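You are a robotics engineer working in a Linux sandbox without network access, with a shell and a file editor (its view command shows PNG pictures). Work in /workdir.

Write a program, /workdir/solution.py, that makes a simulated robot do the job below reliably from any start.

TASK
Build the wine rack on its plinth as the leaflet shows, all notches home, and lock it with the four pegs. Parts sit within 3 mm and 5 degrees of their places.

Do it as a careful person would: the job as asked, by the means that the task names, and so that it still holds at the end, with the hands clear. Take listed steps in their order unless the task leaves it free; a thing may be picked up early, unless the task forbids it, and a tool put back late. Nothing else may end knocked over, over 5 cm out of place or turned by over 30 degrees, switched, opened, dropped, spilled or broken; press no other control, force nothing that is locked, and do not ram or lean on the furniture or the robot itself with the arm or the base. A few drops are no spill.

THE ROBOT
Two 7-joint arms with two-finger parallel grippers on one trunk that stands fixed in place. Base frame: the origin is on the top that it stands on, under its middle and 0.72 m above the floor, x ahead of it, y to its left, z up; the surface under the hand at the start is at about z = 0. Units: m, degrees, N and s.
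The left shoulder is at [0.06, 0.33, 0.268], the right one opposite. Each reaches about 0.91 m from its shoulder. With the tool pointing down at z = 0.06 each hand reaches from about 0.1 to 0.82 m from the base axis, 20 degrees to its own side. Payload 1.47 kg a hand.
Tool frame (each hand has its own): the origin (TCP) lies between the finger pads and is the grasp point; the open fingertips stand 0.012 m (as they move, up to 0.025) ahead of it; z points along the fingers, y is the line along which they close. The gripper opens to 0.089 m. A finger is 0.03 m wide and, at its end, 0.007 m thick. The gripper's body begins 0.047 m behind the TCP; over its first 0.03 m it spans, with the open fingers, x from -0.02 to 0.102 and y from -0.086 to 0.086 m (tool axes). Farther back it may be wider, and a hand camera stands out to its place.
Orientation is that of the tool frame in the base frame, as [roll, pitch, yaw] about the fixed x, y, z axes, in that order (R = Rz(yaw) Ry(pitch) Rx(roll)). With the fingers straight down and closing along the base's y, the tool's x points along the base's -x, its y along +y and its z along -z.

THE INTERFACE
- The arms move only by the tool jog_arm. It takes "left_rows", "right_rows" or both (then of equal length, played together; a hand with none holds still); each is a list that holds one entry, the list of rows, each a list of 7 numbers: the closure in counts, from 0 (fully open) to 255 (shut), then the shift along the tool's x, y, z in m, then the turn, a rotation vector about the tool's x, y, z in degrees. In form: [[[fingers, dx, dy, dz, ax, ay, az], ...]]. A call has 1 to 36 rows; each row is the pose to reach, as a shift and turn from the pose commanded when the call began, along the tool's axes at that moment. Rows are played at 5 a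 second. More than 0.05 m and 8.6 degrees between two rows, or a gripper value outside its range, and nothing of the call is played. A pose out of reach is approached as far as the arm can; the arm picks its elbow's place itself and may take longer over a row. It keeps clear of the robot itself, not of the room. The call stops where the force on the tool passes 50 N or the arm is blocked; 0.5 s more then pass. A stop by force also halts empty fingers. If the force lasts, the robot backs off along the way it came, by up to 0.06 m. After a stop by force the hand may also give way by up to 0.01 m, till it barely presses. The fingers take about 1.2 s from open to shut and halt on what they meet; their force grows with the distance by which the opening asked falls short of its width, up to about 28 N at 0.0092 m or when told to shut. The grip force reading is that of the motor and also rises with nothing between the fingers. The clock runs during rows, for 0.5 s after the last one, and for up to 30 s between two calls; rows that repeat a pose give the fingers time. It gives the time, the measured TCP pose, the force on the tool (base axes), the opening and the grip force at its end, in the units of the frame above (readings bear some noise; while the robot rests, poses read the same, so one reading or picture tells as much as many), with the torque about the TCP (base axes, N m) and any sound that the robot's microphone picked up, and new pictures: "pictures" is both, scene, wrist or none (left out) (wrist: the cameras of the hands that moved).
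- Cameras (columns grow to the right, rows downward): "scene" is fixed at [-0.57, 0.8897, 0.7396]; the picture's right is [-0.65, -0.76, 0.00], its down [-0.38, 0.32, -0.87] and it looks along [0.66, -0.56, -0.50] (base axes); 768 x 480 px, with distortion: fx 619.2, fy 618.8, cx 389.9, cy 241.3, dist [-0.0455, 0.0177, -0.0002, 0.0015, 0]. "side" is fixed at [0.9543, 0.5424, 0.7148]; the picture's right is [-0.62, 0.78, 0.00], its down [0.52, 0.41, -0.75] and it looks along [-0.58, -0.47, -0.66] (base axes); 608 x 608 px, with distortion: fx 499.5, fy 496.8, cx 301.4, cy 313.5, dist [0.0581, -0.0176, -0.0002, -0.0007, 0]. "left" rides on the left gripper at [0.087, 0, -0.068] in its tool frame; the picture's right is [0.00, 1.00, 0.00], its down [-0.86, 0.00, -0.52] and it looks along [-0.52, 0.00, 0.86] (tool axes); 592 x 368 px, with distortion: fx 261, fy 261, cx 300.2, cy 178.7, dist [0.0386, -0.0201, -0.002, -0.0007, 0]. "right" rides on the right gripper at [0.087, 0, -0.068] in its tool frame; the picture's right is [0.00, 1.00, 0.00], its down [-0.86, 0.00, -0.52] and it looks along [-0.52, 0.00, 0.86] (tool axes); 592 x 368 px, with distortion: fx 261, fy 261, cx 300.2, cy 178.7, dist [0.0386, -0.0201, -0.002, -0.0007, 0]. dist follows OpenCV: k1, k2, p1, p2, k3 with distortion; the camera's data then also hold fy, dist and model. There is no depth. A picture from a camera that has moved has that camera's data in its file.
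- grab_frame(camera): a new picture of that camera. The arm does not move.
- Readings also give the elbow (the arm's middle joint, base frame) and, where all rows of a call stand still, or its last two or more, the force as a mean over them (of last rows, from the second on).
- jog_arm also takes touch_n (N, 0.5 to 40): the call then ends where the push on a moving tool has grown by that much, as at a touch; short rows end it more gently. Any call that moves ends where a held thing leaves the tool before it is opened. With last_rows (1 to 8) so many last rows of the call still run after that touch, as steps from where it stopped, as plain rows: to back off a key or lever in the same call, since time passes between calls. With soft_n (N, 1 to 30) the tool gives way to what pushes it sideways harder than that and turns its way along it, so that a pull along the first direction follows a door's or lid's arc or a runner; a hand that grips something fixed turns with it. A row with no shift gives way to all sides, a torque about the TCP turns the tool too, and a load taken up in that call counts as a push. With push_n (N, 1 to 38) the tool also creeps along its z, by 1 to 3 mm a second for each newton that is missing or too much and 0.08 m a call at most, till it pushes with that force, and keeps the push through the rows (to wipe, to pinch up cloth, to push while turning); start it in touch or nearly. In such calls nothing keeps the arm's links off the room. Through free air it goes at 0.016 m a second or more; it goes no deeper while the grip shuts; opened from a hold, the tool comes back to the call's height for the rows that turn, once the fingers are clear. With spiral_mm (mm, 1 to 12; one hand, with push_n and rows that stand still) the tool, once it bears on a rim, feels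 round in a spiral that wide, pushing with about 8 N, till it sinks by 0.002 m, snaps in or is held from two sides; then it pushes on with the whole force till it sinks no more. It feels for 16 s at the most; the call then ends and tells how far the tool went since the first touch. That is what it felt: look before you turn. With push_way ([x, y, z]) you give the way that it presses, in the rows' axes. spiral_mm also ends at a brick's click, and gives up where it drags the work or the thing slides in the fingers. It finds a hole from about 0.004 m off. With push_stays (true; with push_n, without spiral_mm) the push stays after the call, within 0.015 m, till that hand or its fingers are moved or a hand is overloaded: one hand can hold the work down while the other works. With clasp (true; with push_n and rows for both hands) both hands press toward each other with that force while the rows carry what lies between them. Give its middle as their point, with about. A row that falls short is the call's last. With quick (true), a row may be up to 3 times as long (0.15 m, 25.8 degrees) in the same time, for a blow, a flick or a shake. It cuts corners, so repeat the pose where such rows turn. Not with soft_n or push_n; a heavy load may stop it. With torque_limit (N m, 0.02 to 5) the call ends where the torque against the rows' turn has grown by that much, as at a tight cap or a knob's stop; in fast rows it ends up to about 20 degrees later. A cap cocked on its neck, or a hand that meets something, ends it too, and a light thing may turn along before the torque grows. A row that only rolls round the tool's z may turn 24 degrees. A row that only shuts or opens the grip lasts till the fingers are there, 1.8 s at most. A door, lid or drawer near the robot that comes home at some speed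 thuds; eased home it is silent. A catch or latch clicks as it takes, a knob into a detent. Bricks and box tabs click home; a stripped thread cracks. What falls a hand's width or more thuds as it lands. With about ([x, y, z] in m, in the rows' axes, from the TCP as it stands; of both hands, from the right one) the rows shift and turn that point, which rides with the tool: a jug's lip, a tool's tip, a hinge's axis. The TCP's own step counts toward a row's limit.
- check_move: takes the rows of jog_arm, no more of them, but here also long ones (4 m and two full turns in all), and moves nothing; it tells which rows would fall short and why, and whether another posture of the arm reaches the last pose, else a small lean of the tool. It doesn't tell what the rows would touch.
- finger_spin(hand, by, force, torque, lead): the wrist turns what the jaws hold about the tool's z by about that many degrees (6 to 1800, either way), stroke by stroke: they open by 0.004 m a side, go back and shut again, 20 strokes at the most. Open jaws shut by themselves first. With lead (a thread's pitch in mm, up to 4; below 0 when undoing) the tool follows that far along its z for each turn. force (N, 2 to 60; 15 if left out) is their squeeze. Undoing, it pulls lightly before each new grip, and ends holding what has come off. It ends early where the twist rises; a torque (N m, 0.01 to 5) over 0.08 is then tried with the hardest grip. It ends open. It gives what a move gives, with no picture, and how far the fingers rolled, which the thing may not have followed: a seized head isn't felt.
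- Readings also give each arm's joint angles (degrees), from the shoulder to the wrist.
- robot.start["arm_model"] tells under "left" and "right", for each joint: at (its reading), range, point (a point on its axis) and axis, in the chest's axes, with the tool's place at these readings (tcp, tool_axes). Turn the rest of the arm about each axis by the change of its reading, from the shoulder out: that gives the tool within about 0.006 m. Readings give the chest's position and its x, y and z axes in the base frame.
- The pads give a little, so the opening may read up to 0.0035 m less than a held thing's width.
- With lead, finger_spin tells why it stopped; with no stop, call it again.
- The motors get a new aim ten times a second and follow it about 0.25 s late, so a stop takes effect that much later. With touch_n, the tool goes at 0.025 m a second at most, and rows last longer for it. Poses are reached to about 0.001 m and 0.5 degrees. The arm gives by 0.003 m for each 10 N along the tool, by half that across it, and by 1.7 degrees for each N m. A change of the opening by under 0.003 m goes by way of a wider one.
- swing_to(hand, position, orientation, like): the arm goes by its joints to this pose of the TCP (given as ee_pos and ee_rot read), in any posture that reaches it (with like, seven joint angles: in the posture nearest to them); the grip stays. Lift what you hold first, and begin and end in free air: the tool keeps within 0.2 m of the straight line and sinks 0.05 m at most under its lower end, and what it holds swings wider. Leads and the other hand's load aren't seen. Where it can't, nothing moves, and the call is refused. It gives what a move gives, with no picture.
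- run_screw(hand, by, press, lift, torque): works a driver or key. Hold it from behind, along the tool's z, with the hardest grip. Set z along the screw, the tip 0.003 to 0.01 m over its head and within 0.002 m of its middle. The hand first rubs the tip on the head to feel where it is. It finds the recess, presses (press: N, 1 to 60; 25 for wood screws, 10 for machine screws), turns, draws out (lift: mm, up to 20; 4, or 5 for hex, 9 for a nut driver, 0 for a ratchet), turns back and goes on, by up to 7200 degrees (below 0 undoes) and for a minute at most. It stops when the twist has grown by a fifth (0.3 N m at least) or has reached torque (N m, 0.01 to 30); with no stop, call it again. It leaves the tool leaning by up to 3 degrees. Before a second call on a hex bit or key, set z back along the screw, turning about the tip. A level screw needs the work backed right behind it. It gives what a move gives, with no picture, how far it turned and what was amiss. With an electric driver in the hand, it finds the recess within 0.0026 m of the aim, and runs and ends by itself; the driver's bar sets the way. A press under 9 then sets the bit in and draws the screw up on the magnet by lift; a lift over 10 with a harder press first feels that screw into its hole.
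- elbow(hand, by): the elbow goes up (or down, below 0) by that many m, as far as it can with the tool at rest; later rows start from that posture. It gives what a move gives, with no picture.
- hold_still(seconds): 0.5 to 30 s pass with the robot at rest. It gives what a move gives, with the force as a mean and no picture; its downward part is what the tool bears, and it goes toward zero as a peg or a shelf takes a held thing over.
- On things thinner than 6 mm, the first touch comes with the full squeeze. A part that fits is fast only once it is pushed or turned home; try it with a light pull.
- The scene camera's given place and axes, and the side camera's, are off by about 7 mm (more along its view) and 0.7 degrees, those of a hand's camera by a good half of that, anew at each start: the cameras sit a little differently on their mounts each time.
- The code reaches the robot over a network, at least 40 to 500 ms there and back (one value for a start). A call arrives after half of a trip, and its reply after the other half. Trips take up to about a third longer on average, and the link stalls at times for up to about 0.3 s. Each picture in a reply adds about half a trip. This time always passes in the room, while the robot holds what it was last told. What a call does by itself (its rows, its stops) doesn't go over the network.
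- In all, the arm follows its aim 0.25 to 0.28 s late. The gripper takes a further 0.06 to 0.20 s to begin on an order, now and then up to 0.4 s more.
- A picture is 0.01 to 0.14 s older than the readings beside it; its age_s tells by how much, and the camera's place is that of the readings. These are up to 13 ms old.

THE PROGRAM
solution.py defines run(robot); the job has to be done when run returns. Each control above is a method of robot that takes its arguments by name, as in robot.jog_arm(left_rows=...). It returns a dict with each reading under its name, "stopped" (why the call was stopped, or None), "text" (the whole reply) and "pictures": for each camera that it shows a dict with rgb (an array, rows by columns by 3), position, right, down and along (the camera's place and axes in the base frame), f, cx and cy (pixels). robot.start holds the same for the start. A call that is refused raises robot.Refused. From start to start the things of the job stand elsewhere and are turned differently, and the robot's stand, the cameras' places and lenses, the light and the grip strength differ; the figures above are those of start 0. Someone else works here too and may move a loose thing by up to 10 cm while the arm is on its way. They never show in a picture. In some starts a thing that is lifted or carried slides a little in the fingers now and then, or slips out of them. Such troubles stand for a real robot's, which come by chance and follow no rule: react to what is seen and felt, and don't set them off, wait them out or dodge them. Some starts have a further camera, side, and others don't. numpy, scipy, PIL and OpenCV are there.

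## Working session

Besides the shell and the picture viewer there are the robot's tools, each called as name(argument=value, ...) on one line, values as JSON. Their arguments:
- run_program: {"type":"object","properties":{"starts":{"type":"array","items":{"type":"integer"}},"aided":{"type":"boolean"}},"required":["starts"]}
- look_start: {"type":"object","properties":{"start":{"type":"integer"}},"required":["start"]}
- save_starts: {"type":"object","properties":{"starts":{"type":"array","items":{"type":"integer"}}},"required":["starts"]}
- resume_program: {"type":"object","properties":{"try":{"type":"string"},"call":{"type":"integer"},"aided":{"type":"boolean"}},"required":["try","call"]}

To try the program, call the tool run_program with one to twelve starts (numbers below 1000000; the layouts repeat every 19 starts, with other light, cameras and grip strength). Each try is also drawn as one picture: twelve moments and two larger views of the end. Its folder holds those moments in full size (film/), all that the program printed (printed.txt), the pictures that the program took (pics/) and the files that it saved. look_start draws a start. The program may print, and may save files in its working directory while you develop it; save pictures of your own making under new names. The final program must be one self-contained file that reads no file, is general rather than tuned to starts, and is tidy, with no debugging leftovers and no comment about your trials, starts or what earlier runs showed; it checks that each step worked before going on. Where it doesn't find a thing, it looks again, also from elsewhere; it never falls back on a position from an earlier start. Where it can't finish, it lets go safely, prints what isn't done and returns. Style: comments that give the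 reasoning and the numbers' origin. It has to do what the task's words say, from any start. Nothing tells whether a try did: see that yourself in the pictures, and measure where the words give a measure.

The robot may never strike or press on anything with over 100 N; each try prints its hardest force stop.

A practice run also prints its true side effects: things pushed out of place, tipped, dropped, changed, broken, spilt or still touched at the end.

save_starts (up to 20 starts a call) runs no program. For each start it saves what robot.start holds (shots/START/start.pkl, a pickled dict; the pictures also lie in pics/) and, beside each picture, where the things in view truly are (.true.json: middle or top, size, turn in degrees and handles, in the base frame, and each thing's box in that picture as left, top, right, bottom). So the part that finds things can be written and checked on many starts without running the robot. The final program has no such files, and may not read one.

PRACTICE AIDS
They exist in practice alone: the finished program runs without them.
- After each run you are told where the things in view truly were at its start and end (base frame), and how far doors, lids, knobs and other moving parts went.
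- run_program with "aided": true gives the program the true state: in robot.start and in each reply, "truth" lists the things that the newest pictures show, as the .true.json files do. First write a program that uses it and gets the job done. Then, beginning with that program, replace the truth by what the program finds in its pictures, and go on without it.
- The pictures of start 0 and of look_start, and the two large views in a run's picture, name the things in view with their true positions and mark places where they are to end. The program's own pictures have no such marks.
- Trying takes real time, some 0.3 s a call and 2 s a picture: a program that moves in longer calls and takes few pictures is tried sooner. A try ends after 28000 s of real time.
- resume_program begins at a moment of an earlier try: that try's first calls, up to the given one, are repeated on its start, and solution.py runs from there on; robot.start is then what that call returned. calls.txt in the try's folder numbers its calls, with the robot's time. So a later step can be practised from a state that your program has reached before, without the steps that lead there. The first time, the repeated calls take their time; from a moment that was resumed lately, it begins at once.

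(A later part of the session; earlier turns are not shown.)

```bash
cd /workdir; cat src/60_watch.py
```

```text
# ---------------------------------------------------------------- looking about

FLAT = play(15, 15, 0.2, 0.1, 0.1, 5)  # a thing that lies flat on the table
PROPPED = play(10, 10, 3, 1.5, 2.5, 4)  # a part, which may rest on a holder with one end
ROLLED = play(5, 5, 5, 15, 15, 1)  # a peg
ANYHOW = play(8, 8, 8, 8, 4, 4)  # a part that has fallen
SEATED = play(0.4, 0.4, 0.3, 0.4, 0.1, 0.2)  # a part in the rack, as far as the play in the notches allows
KIT = {LEAFLET: 1, PLINTH: 1, PANEL: 4, RAIL: 6, RUNNER: 2, BAR: 2, BLOCK: 1, **dict.fromkeys(HOLDERS, 1), PEG: 4}


def freedom(shape):
    return ROLLED if shape is PEG else PROPPED if shape in LAYERS else FLAT


def resting(body):
    """Weights for seeing once more a thing whose height and lean are known."""
    return about(play(10, 10, 0.5, 0.5, 0.5, 5), pose(rotation=body.pose[:3, :3]))


def beyond_doubt(match):
    """Whether a fit shows a thing that might as well be elsewhere. Wrong poses get a share of up to 0.5."""
    return match.share > 0.55 and match.weakest > 0.4 and match.count >= 80


class Watcher(Mover):
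    """Takes pictures with the hands' cameras and keeps the list of bodies true to them."""

    def __init__(self, robot):
        super().__init__(robot)
        self.cameras = {h: Camera() for h in HANDS}
        self.views = []  # those taken since a thing was last moved
        self.bench = None
        self.rounds = 0  # of pictures over the whole bench

    def all(self, shape):
        return [body for body in self.bodies if body.shape is shape]

    @property
    def plinth(self):
        return next(body for body in self.bodies + self.lost if body.shape is PLINTH)

    @contextlib.contextmanager
    def keeping_off(self, where, boxes):
        """Adds a body that no picture shows, to keep the arms off places where unknown things may be."""
        unseen = Body(Shape("unseen", None, [], boxes), where)
        self.bodies.append(unseen)
        try:
            yield unseen
        finally:
            self.bodies.remove(unseen)

    def look(self, hand):
        picture = self.robot.grab_frame(camera=hand)["pictures"][hand]
        behind_wrist = (self.arm_balls[hand][1] < 4).sum()
        centres, radii, _ = self.balls(other(hand), self.joints(other(hand)))
        balls = np.vstack([self.trunk, np.c_[centres[0], radii], self.balls_now(hand)[:behind_wrist]])
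        view = View(picture, self.cameras[hand], self.tool(hand), self.gap(hand), balls)
        self.views.append(view)
        for holder, load in self.held.items():
            if load:
                load[0].pose = (view.tool if holder == hand else self.tool(holder)) @ load[1]
        return view

    def visible(self):
        return [body for body in self.bodies if body.shape.colour]

    def best_fit(self, body, starts, views, weights, reach, alone=False):
        """Fits a body from several poses, till one fit is plainly right, and leaves it at the best."""
        best = None
        for start in starts:
            body.pose = start
            match = fit({body: (start, weights)}, views, self.visible(), reach, alone=alone)[body]
            merit = match.share + 0.3 * match.weakest - 8 / (match.count + 1)  # a few marks find edges anywhere
            if best is None or merit > best[0]:
                best = merit, match, body.pose
            if match.share > 0.66 and match.weakest > 0.55 and match.count > 50:
                break
        _, match, body.pose = best
        return match

    def measure(self, body, views, weights, reach=6, guesses=()):
        """Fits a body to fresh views, from where it should be and from any other guesses at its pose.

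        Returns whether they show it near one of these, or None if too little of it is in sight to tell."""
        before = body.pose
        match = self.best_fit(body, [before, *guesses], views, weights, reach)
        self.note("  measure", body.shape.name, *match, inverse(before) @ body.pose)
        seen = None if match.count < 15 else bool(match.share > 0.42 and match.weakest > 0.25)  # good: 0.6 and 0.45
        if not seen:
            body.pose = before
        return seen

    def viewpoints(self, hand, points, sights, skip):
        """Postures with a free sight on some points, whose middle then lies 10 degrees over the picture's, clear of
        the fingers. A sight is the heading and the tilt of the view, a turn of the picture, and a distance."""
        mount, middle = self.cameras[hand].mount, np.mean(points, 0)
        lean = math.degrees(math.asin(-mount[0, 2])) - 10
        for heading, tilt, roll, distance in sights:
            slant = turn(Z, heading) @ turn(Y, -tilt) @ turn(Z, roll)
            tool = slant @ DOWN @ turn(Y, lean)
            eye = middle + distance * slant[:3, 2]
            tool[:3, 3] = eye - tool[:3, :3] @ mount[:3, 3]
            q = self.arms[hand].posture(tool)
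            if q is None or abs(q[4]) > 100 or self.clearance(hand, q, load=self.held[hand])[0] < 0.025:
                continue
            lines = np.linspace(eye, points, 16)[:-2].reshape(-1, 3)
            gaps = [body.distance(lines).min() for body in self.bodies if body.shape.colour and body not in skip]
            if min(*gaps, between_balls(lines[None], np.zeros(len(lines)), self.trunk)[0]) > 0.008:
                yield q, eye

    def look_at(self, point, distance, roll=0, tilts=(0, 20, 35, 50), hands=None, skip=(), headings=None):
        """A view of a point from about that far, by the nearer hand if it can; None if there is no way."""
        for hand in hands or sorted(HANDS, key=lambda h: np.linalg.norm(point - self.arms[h].shoulder)):
            outward = math.degrees(math.atan2(*(point - self.arms[hand].shoulder)[1::-1]))
            bearings = np.subtract(headings, outward) if headings else (0, 50, -50, 100, -100)
            sights = [(outward + bearing, tilt, roll + more - bearing, distance) for tilt in tilts
                      for bearing in (bearings if tilt else (0,)) for more in (0, 40, -40, 80, -80, 180)]
            for q, eye in itertools.islice(self.viewpoints(hand, point[None], sights, skip), 3):
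                with contextlib.suppress(Blocked):
                    self.go(hand, q, sight=np.c_[np.linspace(eye, point, 5)[:4], np.linspace(0.05, 0.4 * distance, 4)])
                    return self.look(hand)
        return None

    def lookouts(self, hand, points, normal, postures):
        """Postures from which the other hand can watch some points along a normal while this one goes through some
        postures. A hand's own camera looks along what it holds and can't tell a slide from a tilt; from the side,
        both show."""
        watcher, heading = other(hand), math.degrees(math.atan2(normal[1], normal[0]))
        centres, radii, on_arm = self.balls(hand, postures, load=self.held[hand])
        swept = np.c_[centres.reshape(-1, 3), np.tile(radii, len(centres))]
        arm = np.c_[centres[0], radii][:on_arm]
        options = itertools.product((0, 22, -22, 40, -40, 55, -55), (62, 50, 74, 38), (0, 90, -90, 180),
                                    (0.27, 0.35, 0.46, 0.6))
        options = sorted(options,  # best: square on, nearly level, upright and near
                         key=lambda o: (o[0] / 35) ** 2 + ((o[1] - 62) / 22) ** 2 + abs(o[2]) / 400 + o[3] / 0.1)
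        sights = [(heading + side + o[0], *o[1:]) for o in options for side in (0, 180)]
        watched = [self.held[hand][0]] + [body for body in self.bodies if body.base]
        for q, eye in self.viewpoints(watcher, points, sights, watched):
            lines = np.linspace(eye, points, 12).reshape(1, -1, 3)
            if between_balls(*self.balls(watcher, q)[:2], swept)[0] > 0.04:
                if between_balls(lines, np.zeros(lines.shape[1]), arm)[0] > 0.01:
                    yield q

    # ---- the first survey

    def find_room(self):
        """Finds the bench, and with it the wall. Till then the hands only rise, draw in and turn where they are."""
        for hand in HANDS:
            rise = max(0.32 - self.tool(hand)[2, 3], 0.005)  # the leaflet is 0.265 m tall
            self.slide(hand, rise * Z, gap=OPEN, pace=0.04)
            out = (self.tool(hand)[:3, 3] - self.arms[hand].shoulder) * (1, 1, 0)
            inward = -unit(out) * max(np.linalg.norm(out) - 0.48, 0)  # farther out, not every turn can be reached
            self.slide(hand, inward + (0.42 - self.tool(hand)[2, 3]) * Z, pace=0.04)
            self.look(hand)
        for lean in (0, -25):  # the second round looks farther out
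            for hand in HANDS:
                centre, arm = self.tool(hand)[:3, 3], self.arms[hand]
                postures = [arm.posture(flat(*centre, yaw) @ DOWN @ turn(Y, lean), self.joints(hand))
                            for yaw in (180, 90, -90, 0)]
                postures = sorted((q for q in postures if q is not None),
                                  key=lambda q: q[6] * -np.sign(self.joints(hand)[6]))
                for q in postures:
                    if self.clearance(hand, self.steps(self.joints(hand), q), idle=True).min() > 0.01:
                        self._swing(hand, self.joints(hand), q)
                        self.look(hand)
            for camera in self.cameras.values():
                camera.learn_table([view for view in self.views if view.camera is camera])
            where = find_bench(self.views)
            if where is not None:
                self.bench = Body(BENCH, where)
                fit({self.bench: (where, FLAT)}, self.views, [], 12)
                self.bodies.append(self.bench)
                return
        raise Trouble("the bench was not found")

    def scan(self):
        """Pictures of the whole bench from about 0.42 m; each round takes them from other places and sides."""
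        number, self.rounds = self.rounds, self.rounds + 1
        step = 0.09 * sind(125 * number)
        spots = [apply(self.bench.pose, (x + step, y * (-1) ** i + step / 2, 0))
                 for i, x in enumerate((-0.46, -0.16, 0.14, 0.44)) for y in (-0.19, 0.13)]
        for i, spot in enumerate(spots):
            self.look_at(spot, 0.44, (60, -60, 150)[(i + number) % (3 if number else 2)])

    def missing(self, shape):
        return KIT[shape] - len(self.all(shape))

    def adopt(self, shape):
        """Adds the missing things of a kind that the latest views show. Returns places where more of them may be."""
        known = [b for b in self.lying_about() if shape is PEG or b.shape not in HOLDERS]
        if shape is PEG:
            found = peg_candidates(self.views, self.bench.pose, known)
        else:
            found = upright_candidates(shape, self.views, self.bench.pose, known, KIT[shape] + 2)
        if shape is HOLDERS[2] and self.all(PANEL):  # the panels hide most of their holder, so it is sought under them
            middle = np.mean([panel.middle for panel in self.all(PANEL)], 0)
            found.append((flat(*middle[:2], 0, yaw_of(self.all(PANEL)[0].pose) + 90), 0.3))
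        # Real things score 0.45 or more and 0.6 of their marks find an edge; holders are dark and mostly covered.
        faint = shape in HOLDERS + (LEAFLET,)
        least_score, least_share = (0.2, 0.35) if faint else (0.35, 0.58 if shape is PEG else 0.45)
        leads = []
        for where, score in sorted(found, key=lambda c: -c[1]):
            body = Body(shape, where)
            if not self.missing(shape) or score < 0.2 or self.overlaps(body):
                continue
            if score >= least_score:
                first = shape is PLINTH and not any(camera.known for camera in self.cameras.values())
                reach = 5 if shape in LAYERS else 9
                prior = {body: (where, freedom(shape))}
                share, count, _ = fit(prior, self.views, known + [self.bench], reach, first)[body]
                self.note("found", body, score, share, count)
                if share > least_share and count >= 30 and not self.overlaps(body):
                    lost = [b for b in self.lost if b.shape is shape]
                    if lost:  # it stays the same body, with what is known of it
                        nearest = min(lost, key=lambda b: np.linalg.norm(b.middle - body.middle))
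                        nearest.pose, body = body.pose, nearest
                        self.lost.remove(body)
                    self.bodies.append(body)
                    continue
            leads.append(body.middle)
        return leads

    def note(self, *what):
        pass

    def overlaps(self, body):
        """Whether the core of a body lies inside one that it could be mistaken for."""
        core = apply(body.pose, body.shape.balls[:, :3] if body.shape in LAYERS + (PEG,) else body.shape.boxes.mean(2))
        return any(b.distance(core).min() < (0 if b.shape is PEG else -0.002) for b in self.lying_about()
                   if b is not body and (b.shape.colour == "grey") == (body.shape.colour == "grey"))

    def lying_about(self):
        """The things on the bench that are in neither hand."""
        held = [load[0] for load in self.held.values() if load]
        return [b for b in self.bodies if b.shape in KIT and b not in held and b.base not in self.lost]

    def settle(self, views):
        """Fits all things and both cameras' mounts together."""
        seen = self.visible()
        priors = {b: (flat(*b.pose[:2, 3], 0, yaw_of(b.pose)) if freedom(b.shape) is FLAT else b.pose, freedom(b.shape))
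                  for b in seen}
        return fit(priors, views, seen, 5, cameras=True)

    def survey(self):
        """Finds every thing of the job. Till then the arms keep above the tallest there could be."""
        with self.keeping_off(np.eye(4), [(0.215, 2, -2, 2, -1, 0.275), (-2, 2, -2, 2, -1, 0.12)]):
            self.find_room()
            while self.rounds < 3 and any(self.missing(shape) for shape in KIT if shape.colour != "grey"):
                self.scan()
                for shape in filter(self.missing, KIT):
                    self.adopt(shape)
                    if shape in (PLINTH, BLOCK) and self.all(PLINTH):
                        self.settle(self.views)
        if self.missing(LEAFLET) or self.missing(PLINTH):
            raise Trouble("the plinth or the leaflet was not found")
        # The mounts' turn and shift can only be told apart with near pictures too, taken from opposite sides.
        for hand in HANDS:
            ends = [apply(self.plinth.pose, (s * 0.12, 0, PLINTH_TOP)) for s in (-1, 1)]
            end = min(ends, key=lambda point: np.linalg.norm(point - self.arms[hand].shoulder))
            for roll, tilts in ((80, (0, 20, 35, 50)), (-100, (0, 20, 35, 50)), (180, (35, 50))):
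                self.look_at(end, 0.21, roll, tilts, [hand])
        self.settle(self.views)
        for camera in self.cameras.values():
            camera.known = True
        self.lost = [Body(shape, self.plinth.pose) for shape in PARTS for _ in range(self.missing(shape))]
```

```bash
cd /workdir && cat src/50_sight.py
```

```text
# ---------------------------------------------------------------- pictures

# Each material as a chain of (log R/G, log G/B, log G), from lit to shaded, less the same three for the table top.
# Taken against the table, they hold for any colour cast and exposure.
COLOURS = {
    "table": [(-0.04, -0.01, 0.4), (0, 0, 0), (0.01, 0.01, -0.45), (0.02, 0.05, -0.9), (0.03, 0.08, -1.4)],
    "yellow": [(-0.09, 0.14, 0.65), (-0.03, 0.22, 0.42), (0.07, 0.26, 0.2), (0.12, 0.30, -0.2), (0.15, 0.37, -0.5),
               (0.20, 0.45, -0.9), (0.26, 0.50, -1.4)],
    "red": [(0.30, 0.06, 0.05), (0.42, 0.16, -0.35), (0.52, 0.26, -0.9), (0.58, 0.34, -1.3), (0.67, 0.25, -1.9),
            (0.72, 0.12, -2.4)],
    "brown": [(0.09, -0.05, -0.55), (0.17, 0.02, -0.85), (0.25, 0.12, -1.2), (0.32, 0.22, -1.6), (0.30, 0.12, -2.3)],
    "grey": [(-0.22, -0.24, -0.3), (-0.20, -0.22, -0.8), (-0.15, -0.17, -1.3), (-0.06, -0.08, -2.0)],
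    "white": [(-0.20, -0.22, 0.75), (-0.14, -0.14, 0.45), (-0.12, -0.10, 0.0)],
    "green": [(-0.46, -0.04, 0.1), (-0.50, 0.10, -0.6), (-0.45, 0.10, -1.3), (-0.19, 0.15, -0.9), (-0.19, 0.15, -0.4)],
}
TONE_LOW, TONE_STEP, TONE_COUNT = np.array([-0.7, -0.45, -2.8]), np.array([0.025, 0.025, 0.15]), (64, 48, 26)


@functools.lru_cache(None)
def colour_tables(table):
    """For each material, how likely each cell of the tone space is to show it, given the table's tone.

    In a bright picture the channels run into white one by one: sharply in some cameras, in a bend in others."""
    spread, to_channels = np.array([0.035, 0.04, 0.22]), np.array([(1, 0, 0), (0, 0, -1), (1, 1, 1)])
    cells = np.indices(TONE_COUNT).reshape(3, -1).T * TONE_STEP + TONE_LOW + table
    level, far = np.minimum(np.exp(table @ to_channels) / 265, 0.97), []
    for chain in COLOURS.values():
        ratios, shown = np.exp(np.vstack([np.linspace(a, b, 12) for a, b in zip(chain, chain[1:])]) @ to_channels), []
        for sharpness in (30, 5):
            light = (ratios * level) ** sharpness / (1 - level ** sharpness)
            shown.append(tones(np.minimum(265 * (light / (1 + light)) ** (1 / sharpness) - 6, 255)))
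        far.append(KDTree(np.vstack(shown) / spread).query(cells / spread, distance_upper_bound=10)[0])
    likely = np.exp(-1.5 * np.array(far))
    return dict(zip(COLOURS, (likely / (likely.sum(0) + math.exp(-9))).astype(np.float32)))


# Brightness and two differences of hue. These count double at an edge, since shadows make none.
OPPOSED = np.array([(1 / 3, 1 / 3, 1 / 3), (0.82, -0.82, 0), (0.47, 0.47, -0.94)], np.float32).T


def tones(rgb):
    r, g, b = np.moveaxis(np.log(rgb.astype(np.float32) + 6), -1, 0)  # 6 counts tame the grain in the dark
    return np.stack([r - g, g - b, g], -1)


def sample(image, pixels):
    """The image's values at pixel positions of any array shape."""
    flat_pixels = pixels.reshape(-1, 2).astype(np.float32)
    padded = np.zeros((-(-len(flat_pixels) // 512) * 512 or 512, 2), np.float32)
    padded[:len(flat_pixels)] = flat_pixels
    values = cv2.remap(image, padded.reshape(-1, 512, 2), None, cv2.INTER_LINEAR)
    return values.reshape(len(padded), -1)[:len(flat_pixels)].reshape(pixels.shape[:-1] + image.shape[2:])


def box_corners(boxes):
    return np.stack([boxes[:, (0, 1, 2), pick] for pick in itertools.product((0, 1), repeat=3)], 1)


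class Camera:
    """What is learnt about a hand's camera: its given place on the hand, how far it is off that, the table's tone."""

    def __init__(self):
        self.given, self.error, self.known, self.table = [], np.eye(4), False, None

    @property
    def mount(self):
        """The tool's reading is noisier than the camera's, so their relation is averaged over all pictures."""
        first = self.given[0]
        return first @ twist(np.mean([untwist(inverse(first) @ t) for t in self.given], 0))

    def learn_table(self, views):
        """The table's tone is the commonest one near that of pale wood under warm light."""
        found = np.vstack([tones(view.smooth[:230:4, ::4] / 256).reshape(-1, 3) for view in views])
        found = found[found[:, 2] > 3.9]
        centre = np.array([0.23, 0.29])
        for window in (0.14, 0.11, 0.08, 0.06, 0.05, 0.04, 0.04):
            near = np.linalg.norm(found[:, :2] - centre, axis=1) < window
            if near.sum() > 50:
                centre = np.median(found[near, :2], axis=0)
                self.table = np.median(found[near], axis=0)
        if self.table is None:
            raise Trouble("no table top in the pictures")


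class View:
    """A picture from a hand's camera, with how far it sees past the robot's own parts (`free`, in steps of DEPTH)."""

    DEPTH = 0.004

    def __init__(self, picture, camera, tool, gap, balls):
        self.camera = camera
        self.given = pose(picture["position"], np.array([picture[k] for k in ("right", "down", "along")]).T)
        camera.given.append(inverse(tool) @ self.given)
        self.tool = self.given @ inverse(camera.mount)
        self.focal = np.array([picture["f"], picture.get("fy", picture["f"])])
        self.centre, self.dist = np.array([picture["cx"], picture["cy"]]), picture.get("dist", [0] * 5)
        self.smooth = cv2.GaussianBlur(picture["rgb"].astype(np.uint16) * 256, (0, 0), 0.7)
        self._cells = None
        self.free = np.full(self.smooth.shape[:2], 255, np.uint8)
        pixels, depth = self.project(balls[:, :3])
        for i in np.argsort(balls[:, 3] - depth):
            if depth[i] > balls[i, 3] and pixels[i, 0] > -1e4:  # toward the picture's edge a ball shows as an ellipse
                stretch = np.linalg.norm(balls[i, :3] - self.eye) / depth[i]
                radius = (balls[i, 3] + 0.004) * self.focal[0] / depth[i] * stretch ** 0.7
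                front = np.clip((depth[i] - balls[i, 3] - 0.01) / self.DEPTH, 0, 254)
                cv2.circle(self.free, tuple(int(v) for v in pixels[i]), int(radius), int(front), -1)
        self.blot_boxes(self.free, self.tool, finger_boxes(gap), 0.0015 if camera.known else 0.006)
        self.free[:2] = self.free[-2:] = self.free[:, :2] = self.free[:, -2:] = 0

    @property
    def clear(self):
        return self.free // 255

    def shows(self, pixels, depth):
        """Whether the robot leaves the sight free at some pixels, up to a depth."""
        column, row = np.moveaxis(pixels + 0.5, -1, 0).astype(np.int32)
        free = self.free.take(np.ravel_multi_index((row, column), self.free.shape, "clip"))
        return free > np.clip(depth / self.DEPTH, 0, 254)

    @property
    def pose(self):
        return self.given @ self.camera.error

    @property
    def eye(self):
        return self.pose[:3, 3]

    def project(self, points, where=None):
        """Pixels and depths of points (in the frame of `where`, if given); behind the camera, far off the picture."""
        local = apply(inverse(self.pose) if where is None else inverse(self.pose) @ where, points)
        depth = local[..., 2]
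        x, y = local[..., 0] / np.maximum(depth, 1e-3), local[..., 1] / np.maximum(depth, 1e-3)
        k1, k2, p1, p2, k3 = self.dist
        r2 = np.minimum(x * x + y * y, 2.2)  # the lens model holds no farther than the picture's corners
        bend = 1 + r2 * (k1 + r2 * (k2 + r2 * k3))
        pixels = np.stack([x * bend + 2 * p1 * x * y + p2 * (r2 + 2 * x * x),
                           y * bend + p1 * (r2 + 2 * y * y) + 2 * p2 * x * y], -1) * self.focal + self.centre
        pixels[depth < 0.01] = -1e5
        return pixels, depth

    def blot_boxes(self, mask, where, boxes, margin, above=-np.inf):
        """Clears the mask where boxes show, or only what of them is above a height."""
        corners = apply(where, box_corners(boxes + (-margin, margin)))
        pixels, depth = self.project(np.maximum(corners[corners[..., 2].max(1) > above], (-np.inf, -np.inf, above)))
        for corners, front in zip(pixels, depth > 0.01):
            if front.sum() > 2:
                hull = cv2.convexHull(np.clip(corners[front], -5000, 5000).round().astype(np.int32))
                cv2.fillConvexPoly(mask, hull, 0)

    def mask_without(self, bodies, margin, above=-np.inf):
        mask = self.clear
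        for body in bodies:
            self.blot_boxes(mask, body.pose, body.shape.boxes, margin, above)
        return mask

    def colour(self, name, pixels=None):
        """How likely the given pixels, or all, are to show a material."""
        if self._cells is None:
            cells = np.round((tones(self.smooth / 256) - self.camera.table - TONE_LOW) / TONE_STEP).astype(np.int32)
            self._cells = np.ravel_multi_index(np.moveaxis(cells, -1, 0), TONE_COUNT, mode="clip").astype(np.int32)
        likely = colour_tables(tuple(self.camera.table))[name]
        if pixels is None:
            return likely.take(self._cells)
        column, row = np.moveaxis(pixels + 0.5, -1, 0).astype(np.int32)
        return likely.take(self._cells.take(row * self._cells.shape[1] + column, mode="clip"))

    def lit(self, name):
        """The same, weighted toward the bright top faces, which alone lie at one height in all pictures."""
        top = {"yellow": 0.35, "red": -0.3, "brown": -0.7}.get(name)
        if top is None:
            return self.colour(name)
        green = self.smooth[..., 1].astype(np.float32) / 256 + 6
        return self.colour(name) * np.minimum(green / math.exp(self.camera.table[2] + top), 1.1)


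# ---------------------------------------------------------------- fitting shapes to the edges in pictures

def meets(eye, points, boxes):
    """At what share of the way from an eye to each point (n, 3) each box (m, 3, 2) is met, as (m, n); 1 if it isn't.

    Eye and points may also be given once for each box."""
    enter, leave = 0.0, 1.0
    for axis in range(3):
        start = np.reshape(eye[..., axis], (-1, 1))
        scale = 1 / (points[..., axis] - start + 1e-12)
        a, b = (boxes[:, axis, :1] - start) * scale, (boxes[:, axis, 1:] - start) * scale
        enter, leave = np.maximum(enter, np.minimum(a, b)), np.minimum(leave, np.maximum(a, b))
    return np.where(enter < leave, enter, 1)


def expected(view, bodies, colour):
    """What a view would show of some bodies: how high the surface is at each pixel, and whether it has a colour."""
    size = view.free.shape[::-1]
    pixels = np.indices(np.array(size[::-1]) // 2).reshape(2, -1).T[:, None, ::-1] * 2 + 0.5  # half size will do
    lens = np.vstack([np.c_[np.diag(view.focal), view.centre], Z])
    rays = cv2.undistortPoints(pixels, lens, np.array(view.dist, float))[:, 0]
    ends = apply(view.pose, 2 * np.c_[rays, np.ones(len(rays))])
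    share, coloured = np.ones(len(ends)), np.zeros(len(ends))
    for body in bodies:
        line = apply(inverse(body.pose), np.vstack([view.eye, ends]))
        near = np.flatnonzero(meets(line[0], line[1:], body.shape.bounds[None])[0] < share)
        met = meets(line[0], line[1:][near], body.shape.boxes).min(0)
        coloured[near[met < share[near]]] = body.shape.colour == colour
        share[near] = np.minimum(share[near], met)
    height = view.eye[2] + share * (ends[:, 2] - view.eye[2])
    return [cv2.resize(image.reshape(size[1] // 2, -1).astype(np.float32), size) for image in (height, coloured)]


def in_sight(view, body, points, bodies):
    """Which points on a body the view shows: inside its mask and behind nothing."""
    seen = view.shows(*view.project(points, body.pose))
    if seen.any():
        blockers = [body] + [b for b in bodies if b is not body]
        poses = np.array([b.pose for b in blockers])
        ends = apply(body.pose, points[seen])
        line = np.vstack([view.eye, ends + 0.002 * unit(view.eye - ends)])  # stops short of the body's own skin
        local = (line - poses[:, None, :3, 3]) @ poses[:, :3, :3]
        near = meets(local[:, 0], local[:, 1:], np.array([b.shape.bounds for b in blockers])) < 1
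        hidden = np.zeros(len(ends), bool)
        for i in np.flatnonzero(near.any(1)):
            boxes = blockers[i].shape.boxes + np.array([0.0004, -0.0004]) * (i == 0)
            hidden[near[i]] |= meets(local[i, 0], local[i, 1:][near[i]], boxes).min(0) < 1
        seen[seen] = ~hidden
    return seen


class Outline:
    """The edges of one body that one view should show, and what the picture shows across them."""

    def __init__(self, view, body, bodies, leader=None):
        self.view, self.body, self.leader = view, body, leader or body
        eye = apply(inverse(body.pose), view.eye)
        marks = body.shape.marks_from(eye)
        facing = (unit(eye - marks[:, :3])[:, None] * marks[:, 6:].reshape(-1, 2, 3)).sum(2)
        keep = ~((facing > 0) & (facing < 0.12)).any(1)  # the two edges of a face seen that flat blur into one
        keep[keep] = in_sight(view, body, marks[keep, :3], bodies)
        self.marks, facing = marks[keep], facing[keep]
        self.crease = (facing > 0).all(1)
        normals = self.marks[:, 6:].reshape(-1, 2, 3)
        rise = normals @ body.pose[2, :3]
        # The face that counts is the one in sight, or of two the upper one, which is the brighter.
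        first = np.where(self.crease, rise[:, 0] >= rise[:, 1], facing[:, 0] > 0)[:, None]
        face, rest = np.where(first, normals[:, 0], normals[:, 1]), np.where(first, normals[:, 1], normals[:, 0])
        self.off_face = unit(rest - face * (rest * face).sum(1, keepdims=True))
        self.shaded = self.crease & (abs(rise[:, 0] - rise[:, 1]) > 0.6)

    def measure(self, reach):
        """Looks `reach` pixels to both sides of each mark and keeps the three best edges there."""
        view, where, points = self.view, self.body.pose, self.marks[:, :3]
        triples = np.array([points, points + 1e-4 * self.marks[:, 3:6], points + 1e-4 * self.off_face])
        (pixels, ahead, outside), depth = view.project(triples, where)
        normal = unit((ahead - pixels)[:, ::-1] * (1, -1))
        normal *= np.where(((outside - pixels) * normal).sum(1) < 0, -1, 1)[:, None]
        steps = np.arange(-2 * reach - 4, 2 * reach + 5) / 2
        across = pixels[:, None] + steps[:, None] * normal[:, None]
        rgb = sample(view.smooth, across).astype(np.float32)
        slope = (rgb[:, 4:-2] - rgb[:, 2:-4]) / (rgb[..., 1].mean(1)[:, None, None] + 20 * 256) @ OPPOSED
        strength = np.sqrt(np.einsum("nsc,nsc->ns", slope, slope))
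        left, middle, right = strength[:, :-2], strength[:, 1:-1], strength[:, 2:]
        offsets = steps[4:-4] + 0.25 * np.clip((right - left) / np.maximum(2 * middle - left - right, 1e-6), -1, 1)
        own, clear = view.colour(self.body.shape.colour, across), view.shows(across, depth[0, :, None])
        inner, outer = own[:, :-8], own[:, 8:]
        fitting = np.where(self.crease[:, None], np.minimum(inner, outer), inner * (1 - 0.5 * outer))
        weights = (middle >= left) & (middle > right) & clear[:, :-8] & clear[:, 8:]
        weights = weights * middle ** 2 / (middle ** 2 + 0.06 ** 2) * (0.15 + 0.85 * fitting)
        weights *= np.where(self.shaded[:, None] & (slope[:, 1:-1, 0] > 0), 0.2, 1)
        best = np.argsort(-weights, axis=1)[:, :3]
        self.offsets, self.weights = np.take_along_axis(offsets, best, 1), np.take_along_axis(weights, best, 1)
        # How each mark moves along its normal with a twist of the body that leads it, and with one of the camera.
        relation, points = inverse(view.pose) @ self.leader.pose, apply(inverse(self.leader.pose) @ where, points)
        local = apply(relation, points)
        pull = np.c_[normal, -(normal * local[:, :2]).sum(1) / local[:, 2]] * view.focal[0] / local[:, 2:]
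        on_body = pull @ relation[:3, :3]
        self.rows = np.c_[on_body, np.cross(points, on_body), -pull, -np.cross(local, pull)]

    def wanted(self, motion, blur):
        """How far each mark should move after a motion of body and camera, and how sure that is."""
        share = self.weights * np.exp(-0.5 * ((self.offsets - (self.rows @ motion)[:, None]) / blur) ** 2)
        total = share.sum(1)
        return (share * self.offsets).sum(1) / (total + 1e-9), total / (total + 0.15)


def play(along, across, up, roll, pitch, yaw):
    """How far a pose may be off, in mm and degrees about its own axes, as weights for a fit."""
    return np.diag(1 / np.r_[np.array([along, across, up]) / 1000, np.radians([roll, pitch, yaw])] ** 2)


def about(weights, relation):
    """Weights that were meant in another frame, for a body that has the pose `relation` in that frame."""
    r = relation[:3, :3]
    change = np.block([[r, np.cross(np.eye(3), relation[:3, 3]) @ r], [0 * r, r]])
    return change.T @ weights @ change


# The share of a body's marks that found an edge, their number, and the share among those that fix its least sure axis.
Match = collections.namedtuple("Match", "share count weakest")


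def fit(priors, views, bodies, reach=6, cameras=False, alone=False):
    """Moves bodies, and with `cameras` the cameras' mounts too, till their edges lie on those in the views.

    `priors` gives each body a pose that it is drawn to and the weights of that pull. Marks take all edges within
    reach into account at first and then ever fewer. The edges of what is built on a body count as its own, unless
    it is fitted `alone`. Returns a Match for each body."""
    free = list(priors) + list({view.camera: None for view in views})
    pulls = list(priors.values()) + [(np.eye(4), play(4, 4, 4, 0.4, 0.4, 0.4))] * (len(free) - len(priors))
    size = 6 * len(free) if cameras else 6 * len(priors)
    members = [(b, b) for b in priors] + [(b, b.base) for b in bodies if b.base in priors and not alone]
    weights, outlines = block_diag(*[w for _, w in pulls]), []
    for stage, near in enumerate((reach, max(3, reach // 2), 3)):
        if stage < 2:
            outlines = [o for o in (Outline(v, b, bodies, leader) for b, leader in members for v in views)
                        if len(o.marks) > 3]
        slots = [np.r_[np.arange(6) + 6 * free.index(o.leader), np.arange(6) + 6 * free.index(o.view.camera)]
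                 for o in outlines]
        for outline in outlines:
            outline.measure(near)
        now = [thing.pose if thing in priors else thing.error for thing in free]
        off = np.concatenate([untwist(inverse(t) @ home) for t, (home, _) in zip(now, pulls)])
        motion = np.zeros(6 * len(free))
        for blur in np.geomspace(0.6 * near if stage < 2 else 1.0, 0.8 if stage < 2 else 0.6, 7 if stage < 2 else 3):
            normal, target = weights.copy(), weights @ off
            for outline, slot in zip(outlines, slots):
                wanted, sure = outline.wanted(motion[slot], blur)
                weighted = outline.rows.T * sure / (1 + blur ** 2)
                normal[np.ix_(slot, slot)] += weighted @ outline.rows
                target[slot] += weighted @ wanted
            motion[:size] = np.linalg.solve(normal[:size, :size], target[:size])
        for thing, step in zip(free, motion.reshape(-1, 6)):
            if thing in priors:
                thing.pose = thing.pose @ twist(step)
            else:
                thing.error = thing.error @ twist(step)
    found = {body: [np.zeros((0, 4))] for body in priors}
    for outline, slot in zip(outlines, slots):
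        found[outline.leader].append(np.c_[outline.wanted(motion[slot], 0.7)[1], unit(outline.rows[:, :3]) ** 2])
    found = {body: np.vstack(marks) for body, marks in found.items()}
    return {body: Match(m[:, 0].sum() / max(len(m), 1), len(m),
                        ((m[:, 0] @ m[:, 1:] + 0.5) / (m[:, 1:].sum(0) + 1)).min())
            for body, m in found.items()}
```

```bash
cd /workdir && cat src/85_build.py src/90_run.py; grep -n "    def \|^def \|^class " src/40_motion.py src/70_plan.py src/65_search.py src/10_math.py; sed -n '/    def jog/,/    def _swing/p' src/40_motion.py | head -110
```

```text
# ---------------------------------------------------------------- the job

class Builder(Worker):
    """Works through the leaflet one step at a time, each chosen from how things stand."""

    def __init__(self, robot):
        super().__init__(robot)
        self.peg_spots = []  # where a peg can still be taken when the rack stands

    def loose(self, shape):
        return [body for body in self.lying_about() if body.shape is shape and body.base is None]

    def targets(self, places):
        """The poses in which a part may be let go at some places, and from how high it comes."""
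        turns = range(0, 360, 30) if places[0].shape is PEG else (0, 180)
        poses = [shift(z=p.release) @ self.plinth.pose @ p.slot @ turn(Z, a) for p in places for a in turns]
        return poses, places[0].entry - places[0].release + HOVER

    @contextlib.contextmanager
    def finished(self):
        """Plans in the room as it will be when only the pegs are left."""
        bodies = self.bodies
        self.bodies = [b for b in bodies if b.shape not in LAYERS]
        self.bodies += [Body(p.shape, self.plinth.pose @ p.slot, self.plinth) for p in PLACES if p.shape is not PEG]
        try:
            yield
        finally:
            self.bodies = bodies

    def test_of_spots(self, shape):
        """A test of whether a thing that waits at some pose can be brought from there to its place."""
        places = [p for p in PLACES if p.shape is shape and p.number not in self.built]
        targets = self.targets([p for p in places if p.layer == places[0].layer])
        room = self.finished if shape is PEG else contextlib.nullcontext
        body, grips, tried = Body(shape, stance(shape)), [], set()
        with room():
            for grip, hand in itertools.product(grips_for(body), HANDS):
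                key = hand, grip.after.round(4).tobytes()
                if firm(shape, grip.after) and key not in tried and len(grips) < 10:
                    if all(h != hand or apart(g.after, grip.after)[1] > 5 for h, g in grips):
                        tried.add(key)
                        grips += [(hand, grip)] * bool(self.best_put(hand, (body, inverse(grip.after)), *targets))

        def useful(where):
            body.pose = where
            with room():
                return any(self.plan_pick(hand, body, grip) for hand, grip in grips)
        return useful

    def plan_relay(self, bodies):
        """A pick with which one of the things can be put where it is easier to get, or None."""
        ways = [(body, grips_for, True) for body in bodies if body in self.caught and body.shape is not PEG]
        ways += [(body, grips_for, False) for body in bodies]
        ways += [(body, odd_peg_grips, False) for body in bodies if body.shape is PEG]
        for body, grips_of, levered in ways:
            picks = []
            for hand, _, grip in self.picks([body], grips_of):
                fit_for = body.shape is not PEG or from_above(PEG, grip.after)
                if fit_for and all(p.hand != hand or apart(p.grip.before, grip.before)[1] > 25 for p in picks):
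                    picks += filter(None, [self.plan_pick(hand, body, grip, levered)])
                    if len(picks) > 4:
                        break
            holds = [(pick.hand, inverse(pick.grip.after)) for pick in picks]
            upright = [hold for hold in holds if from_above(body.shape, inverse(hold[1]))]
            upright.sort(key=lambda hold: round(laid(body.shape, stance(body.shape), hold[1])[2, 3] / 0.004))
            wait = upright and self.plan_wait(body, upright, self.test_of_spots(body.shape))
            for pick, (hand, in_hand) in zip(picks, holds):
                if in_hand is wait[1] if wait else body.shape is not PEG and self.plan_handover(hand, (body, in_hand)):
                    return pick
        return None

    def walled_in(self):
        """The pegs that the finished rack would keep the hands from."""
        pegs = []
        with self.finished():
            for peg in self.loose(PEG):
                if not any(apart(peg.pose, spot)[0] < 0.003 for spot in self.peg_spots):
                    if any(self.plan_pick(*option) for option in self.picks([peg]) if firm(PEG, option[2].after)):
                        self.peg_spots.append(peg.pose)
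                    else:
                        pegs.append(peg)
        return pegs

    def deliver(self, hand):
        """Builds in what a hand holds or, if that can't be done now or with this grip, puts it down."""
        (body, in_hand), places = self.held[hand], self.open_places()
        if body.shape is places[0].shape and firm(body.shape, inverse(in_hand)):
            puts = itertools.islice(self.puts(hand, self.held[hand], *self.targets(places)), 10)
            options = [(min(places, key=lambda p: apart(self.plinth.pose @ p.slot, put.target)[0]), put)
                       for put in puts]
            watched = (option for option in options if any(True for _ in self.watching(hand, *option)))
            if options:
                return self.fit_in(hand, *next(watched, options[0]))
        upright = [(hand, in_hand)] * int(from_above(body.shape, inverse(in_hand)))
        wait = upright and self.plan_wait(body, upright, self.test_of_spots(body.shape))
        handover = not wait and body.shape is not PEG and self.plan_handover(hand, self.held[hand])
        if handover:
            return self.hand_over(hand, *handover)
        wait = wait or self.plan_wait(body, [(hand, in_hand)], lambda where: True)
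        if wait is None:
            self.shunned = []
            raise Trouble("no place to put the %s down" % body.shape.name)
        return self.set_down(hand, *wait[2:])

    def in_the_way(self):
        """The loose things that have tumbled, and so may bear on others, or that lie on the plinth or the rack."""
        local = {body: apply(inverse(self.plinth.pose) @ body.pose, body.shape.balls[:, :3])
                 for shape in PARTS for body in self.loose(shape)}
        return [body for body, points in local.items()
                if tumbled(body) or (abs(points[:, :2]) < PLINTH.high[:2]).all(1).any()]

    def advance(self):
        """Does the next thing that needs doing."""
        if self.lost:
            return self.search()
        for hand in HANDS:
            if self.held[hand]:
                return self.deliver(hand)
        places = self.open_places()
        due, in_the_way = self.loose(places[0].shape), self.in_the_way()
        pick = self.plan_move([body for body in due if body in in_the_way], *self.targets(places))
        pick = pick or self.plan_relay(in_the_way) or places[0].shape is not PEG and self.plan_relay(self.walled_in())
        pick = pick or self.plan_move(due, *self.targets(places)) or self.plan_relay(due)
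        if not pick:
            if not self.shunned:  # with no posture ruled out, the things may not be where they are thought to be
                for body in due:
                    self.lose(body)
                self.lost += [Body(places[0].shape, self.plinth.pose)] * (not due)
            self.shunned = []
            raise Trouble("no way to bring a %s to its place" % places[0].shape.name)
        return self.take(pick)

    def build(self):
        """Goes on till all is built, or till one part has met with 10 setbacks or taken 30 steps.

        A search in vain counts as four setbacks, since it has covered the whole bench three times."""
        most = steps = setbacks = 0
        while len(self.built) < len(PLACES):
            searching = bool(self.lost)
            try:
                self.advance()
            except Trouble as trouble:
                setbacks += 4 if searching else 1
                if setbacks >= 10:
                    raise
                print("Setback:", trouble)
            steps += 1
            if len(self.built) > most:
                most, steps, setbacks, self.shunned = len(self.built), 0, 0, []
            if steps >= 30:
                raise Trouble("no headway")

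    def let_go(self, hand):
        """Puts down what a hand holds: on a free place if there is a way to one, else where it is, by feel."""
        wait = self.plan_wait(self.held[hand][0], [(hand, self.held[hand][1])], lambda where: True)
        if wait:
            with contextlib.suppress(Trouble):
                self.set_down(hand, *wait[2:])
        if self.held[hand]:
            self.slide(hand, -self.tool(hand)[2, 3] * Z, pace=0.012, touch_n=4)
            self.release(hand, self.gap(hand) + 0.01)

    def finish(self):
        """Leaves both hands empty and well clear of the rack, and tells what isn't done."""
        self.shunned = []
        for hand in HANDS:
            with contextlib.suppress(Trouble):
                if self.held[hand]:
                    self.let_go(hand)
                if self.built:
                    self.retire(hand, np.c_[apply(self.plinth.pose, [(x, 0, 0.17) for x in (-0.08, 0.08)]), (0.2, 0.2)])
        missing = collections.Counter(place.shape.name for place in PLACES if place.number not in self.built)
        if missing:
            print("Not built in:", ", ".join("%d x %s" % (count, name) for name, count in missing.items()))
        else:
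            print("The rack is built and pegged.")


def run(robot):
    builder = Builder(robot)
    try:
        builder.survey()
        builder.build()
    except Trouble as trouble:
        print("Stopped:", trouble)
    finally:
        builder.finish()
src/40_motion.py:13:def tip_ahead(gap):
src/40_motion.py:18:def counts_for(gap):
src/40_motion.py:22:def finger_boxes(gap):
src/40_motion.py:32:def hand_balls(gap):
src/40_motion.py:48:def arm_balls(arm):
src/40_motion.py:66:def column_balls(arm):
src/40_motion.py:74:def between_balls(centres, radii, balls):
src/40_motion.py:80:class Trouble(Exception):
src/40_motion.py:84:class Blocked(Trouble):
src/40_motion.py:88:class Mover:
src/40_motion.py:93:    def __init__(self, robot):
src/40_motion.py:111:    def tool(self, hand):
src/40_motion.py:115:    def joints(self, hand):
src/40_motion.py:118:    def gap(self, hand):
src/40_motion.py:121:    def torque(self, hand):
src/40_motion.py:124:    def record(self, reply):
src/40_motion.py:133:    def lose(self, body):
src/40_motion.py:138:    def attempt(self, hand, posture):
src/40_motion.py:148:    def balls(self, hand, postures, gap=None, load=None):
src/40_motion.py:161:    def balls_now(self, hand):
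src/40_motion.py:165:    def gaps(self, centres, radii, skip=()):
src/40_motion.py:181:    def clearance(self, hand, postures, gap=None, load=None, skip=(), idle=False, grow=1.0):
src/40_motion.py:202:    def steps(a, b):
src/40_motion.py:207:    def route(self, hand, start, goal, load=None, idle=False):
src/40_motion.py:218:        def free(i, j):
src/40_motion.py:239:    def _detours(self, hand, start, goal):
src/40_motion.py:259:    def _shortest(nodes, known):
src/40_motion.py:277:    def retire(self, hand, balls):
src/40_motion.py:298:    def clear_way(self, hand, goal, then, sight):
src/40_motion.py:317:    def go(self, hand, goal, then=(), sight=(), yields=True):
src/40_motion.py:332:    def withdraw(self, hand):
src/40_motion.py:348:    def follow(self, hand, way):
src/40_motion.py:352:    def _swing(self, hand, a, b):
src/40_motion.py:383:    def line_postures(self, hand, tools, near=None):
src/40_motion.py:393:    def jog(self, hand, changes, **options):
src/40_motion.py:399:    def step(self, hand, change=np.eye(4), gap=None, pace=0.03, rest=0, **options):
src/40_motion.py:408:    def line(self, hand, target, **options):
src/40_motion.py:412:    def slide(self, hand, way, **options):
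src/40_motion.py:416:    def creep(self, hand, target, away, distances, **options):
src/70_plan.py:17:def top_at(shape, x):
src/70_plan.py:22:def board_grips(shape, raised):
src/70_plan.py:46:def odd_grips(shape):
src/70_plan.py:51:    def add(cost, point, inward, closing, width, spare, depth, pitches, aside=0.0, rolls=(0,)):
src/70_plan.py:88:def peg_grips(peg):
src/70_plan.py:115:def odd_peg_grips(peg):
src/70_plan.py:138:def head_beside_pads(hold):
src/70_plan.py:144:def grips_for(body):
src/70_plan.py:152:def by_lug(shape, in_hand):
src/70_plan.py:157:def firm(shape, hold):
src/70_plan.py:165:def from_above(shape, hold):
src/70_plan.py:170:def tumbled(body):
src/70_plan.py:175:def lever_moves(body, point):
src/70_plan.py:189:def stance(shape):
src/70_plan.py:194:class Planner(Searcher):
src/70_plan.py:197:    def __init__(self, robot):
src/70_plan.py:201:    def snug(self, hand, tools, gap, near=None, skip=()):
src/70_plan.py:221:    def plan_pick(self, hand, body, grip, levered=False):
src/70_plan.py:256:    def plan_put(self, hand, load, target, above, near=None):
src/70_plan.py:270:    def puts(self, hand, load, targets, above):
src/70_plan.py:276:    def best_put(self, hand, load, targets, above):
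src/70_plan.py:279:    def picks(self, bodies, grips_of=grips_for):
src/70_plan.py:294:    def plan_move(self, bodies, targets, above):
src/70_plan.py:309:    def spots(self, body, near):
src/70_plan.py:332:    def plan_wait(self, body, holds, useful):
src/70_plan.py:348:    def plan_handover(self, hand, load):
src/70_plan.py:389:def laid(shape, where, in_hand):
src/70_plan.py:401:def strain(q):
src/65_search.py:9:def off_home(body, planned):
src/65_search.py:14:class Searcher(Watcher):
src/65_search.py:17:    def __init__(self, robot):
src/65_search.py:21:    def open_places(self):
src/65_search.py:26:    def build_in(self, body, number, slot):
src/65_search.py:30:    def take_out(self, number):
src/65_search.py:37:    def review(self):
src/65_search.py:50:    def review_rack(self):
src/65_search.py:63:    def fell_home(self, body):
src/65_search.py:76:    def whereabouts(self, body):
src/65_search.py:87:    def find_again(self, body):
src/65_search.py:103:    def way_up(self, body):
src/65_search.py:116:    def take_stock(self):
src/65_search.py:134:    def hiding_places(self):
src/65_search.py:144:    def look_around(self, point, unseen):
src/65_search.py:154:    def search(self):
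src/10_math.py:31:def pose(position=(0, 0, 0), rotation=np.eye(3)):
src/10_math.py:37:def shift(x=0.0, y=0.0, z=0.0):
src/10_math.py:41:def turn(axis, degrees):
src/10_math.py:45:def twist(v):
src/10_math.py:50:def untwist(t):
src/10_math.py:54:def inverse(t):
src/10_math.py:58:def apply(t, points):
src/10_math.py:62:def apply_all(poses, points):
src/10_math.py:67:def unit(v):
src/10_math.py:71:def sind(degrees):
src/10_math.py:75:def cosd(degrees):
src/10_math.py:79:def flat(x, y, z, yaw):
src/10_math.py:83:def yaw_of(t):
src/10_math.py:87:def wrap(degrees, period=360.0):
src/10_math.py:91:def apart(a, b):
src/10_math.py:97:def blend(a, b, share):
src/10_math.py:101:def other(hand):
    def jog(self, hand, changes, **options):
        """Plays changes of the tool's pose (twists from where the call begins). Returns why it ended early, or None."""
        rows = [[self.counts[hand], *v[:3].tolist(), *np.degrees(v[3:]).tolist()] for v in changes]
        self.record(self.robot.jog_arm(**{hand + "_rows": [rows]}, **options))
        return self.last["stopped"] or ("out of reach" if "out of reach" in self.last["text"] else None)

    def step(self, hand, change=np.eye(4), gap=None, pace=0.03, rest=0, **options):
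        """Moves the tool straight by a change of pose in its own axes, `pace` metres to a row."""
        if gap is not None:
            self.counts[hand] = counts_for(gap)
        v = untwist(change)
        rows = max(np.linalg.norm(v[:3]) / pace, np.linalg.norm(v[3:]) / math.radians(6), 1)
        count = min(36 - rest, math.ceil(rows))  # a call takes 36 rows, of up to 8.6 degrees each
        return self.jog(hand, [v * min(i, count) / count for i in range(1, count + rest + 1)], **options)

    def line(self, hand, target, **options):
        """The same, to a pose. Counting from the measured pose takes out the arm's own lasting error."""
        return self.step(hand, inverse(self.tool(hand)) @ target, **options)

    def slide(self, hand, way, **options):
        """The same, by a shift in the base's axes."""
        return self.line(hand, shift(*way) @ self.tool(hand), **options)

    def creep(self, hand, target, away, distances, **options):
        """Nears a pose in stages, from the direction `away`.

        Each move ends about 0.5 mm off at random, on top of a lasting error. So each stage corrects by ever less
        of what the one before has shown, which comes to the mean of them all."""
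        planned = None
        for number, distance in enumerate(distances, 1):
            start = self.tool(hand) if planned is None else blend(planned, self.tool(hand), 1 / number)
            planned = shift(*(away * distance)) @ target
            stopped = self.step(hand, inverse(start) @ planned, **options)
            if stopped:
                return stopped
        return None
```

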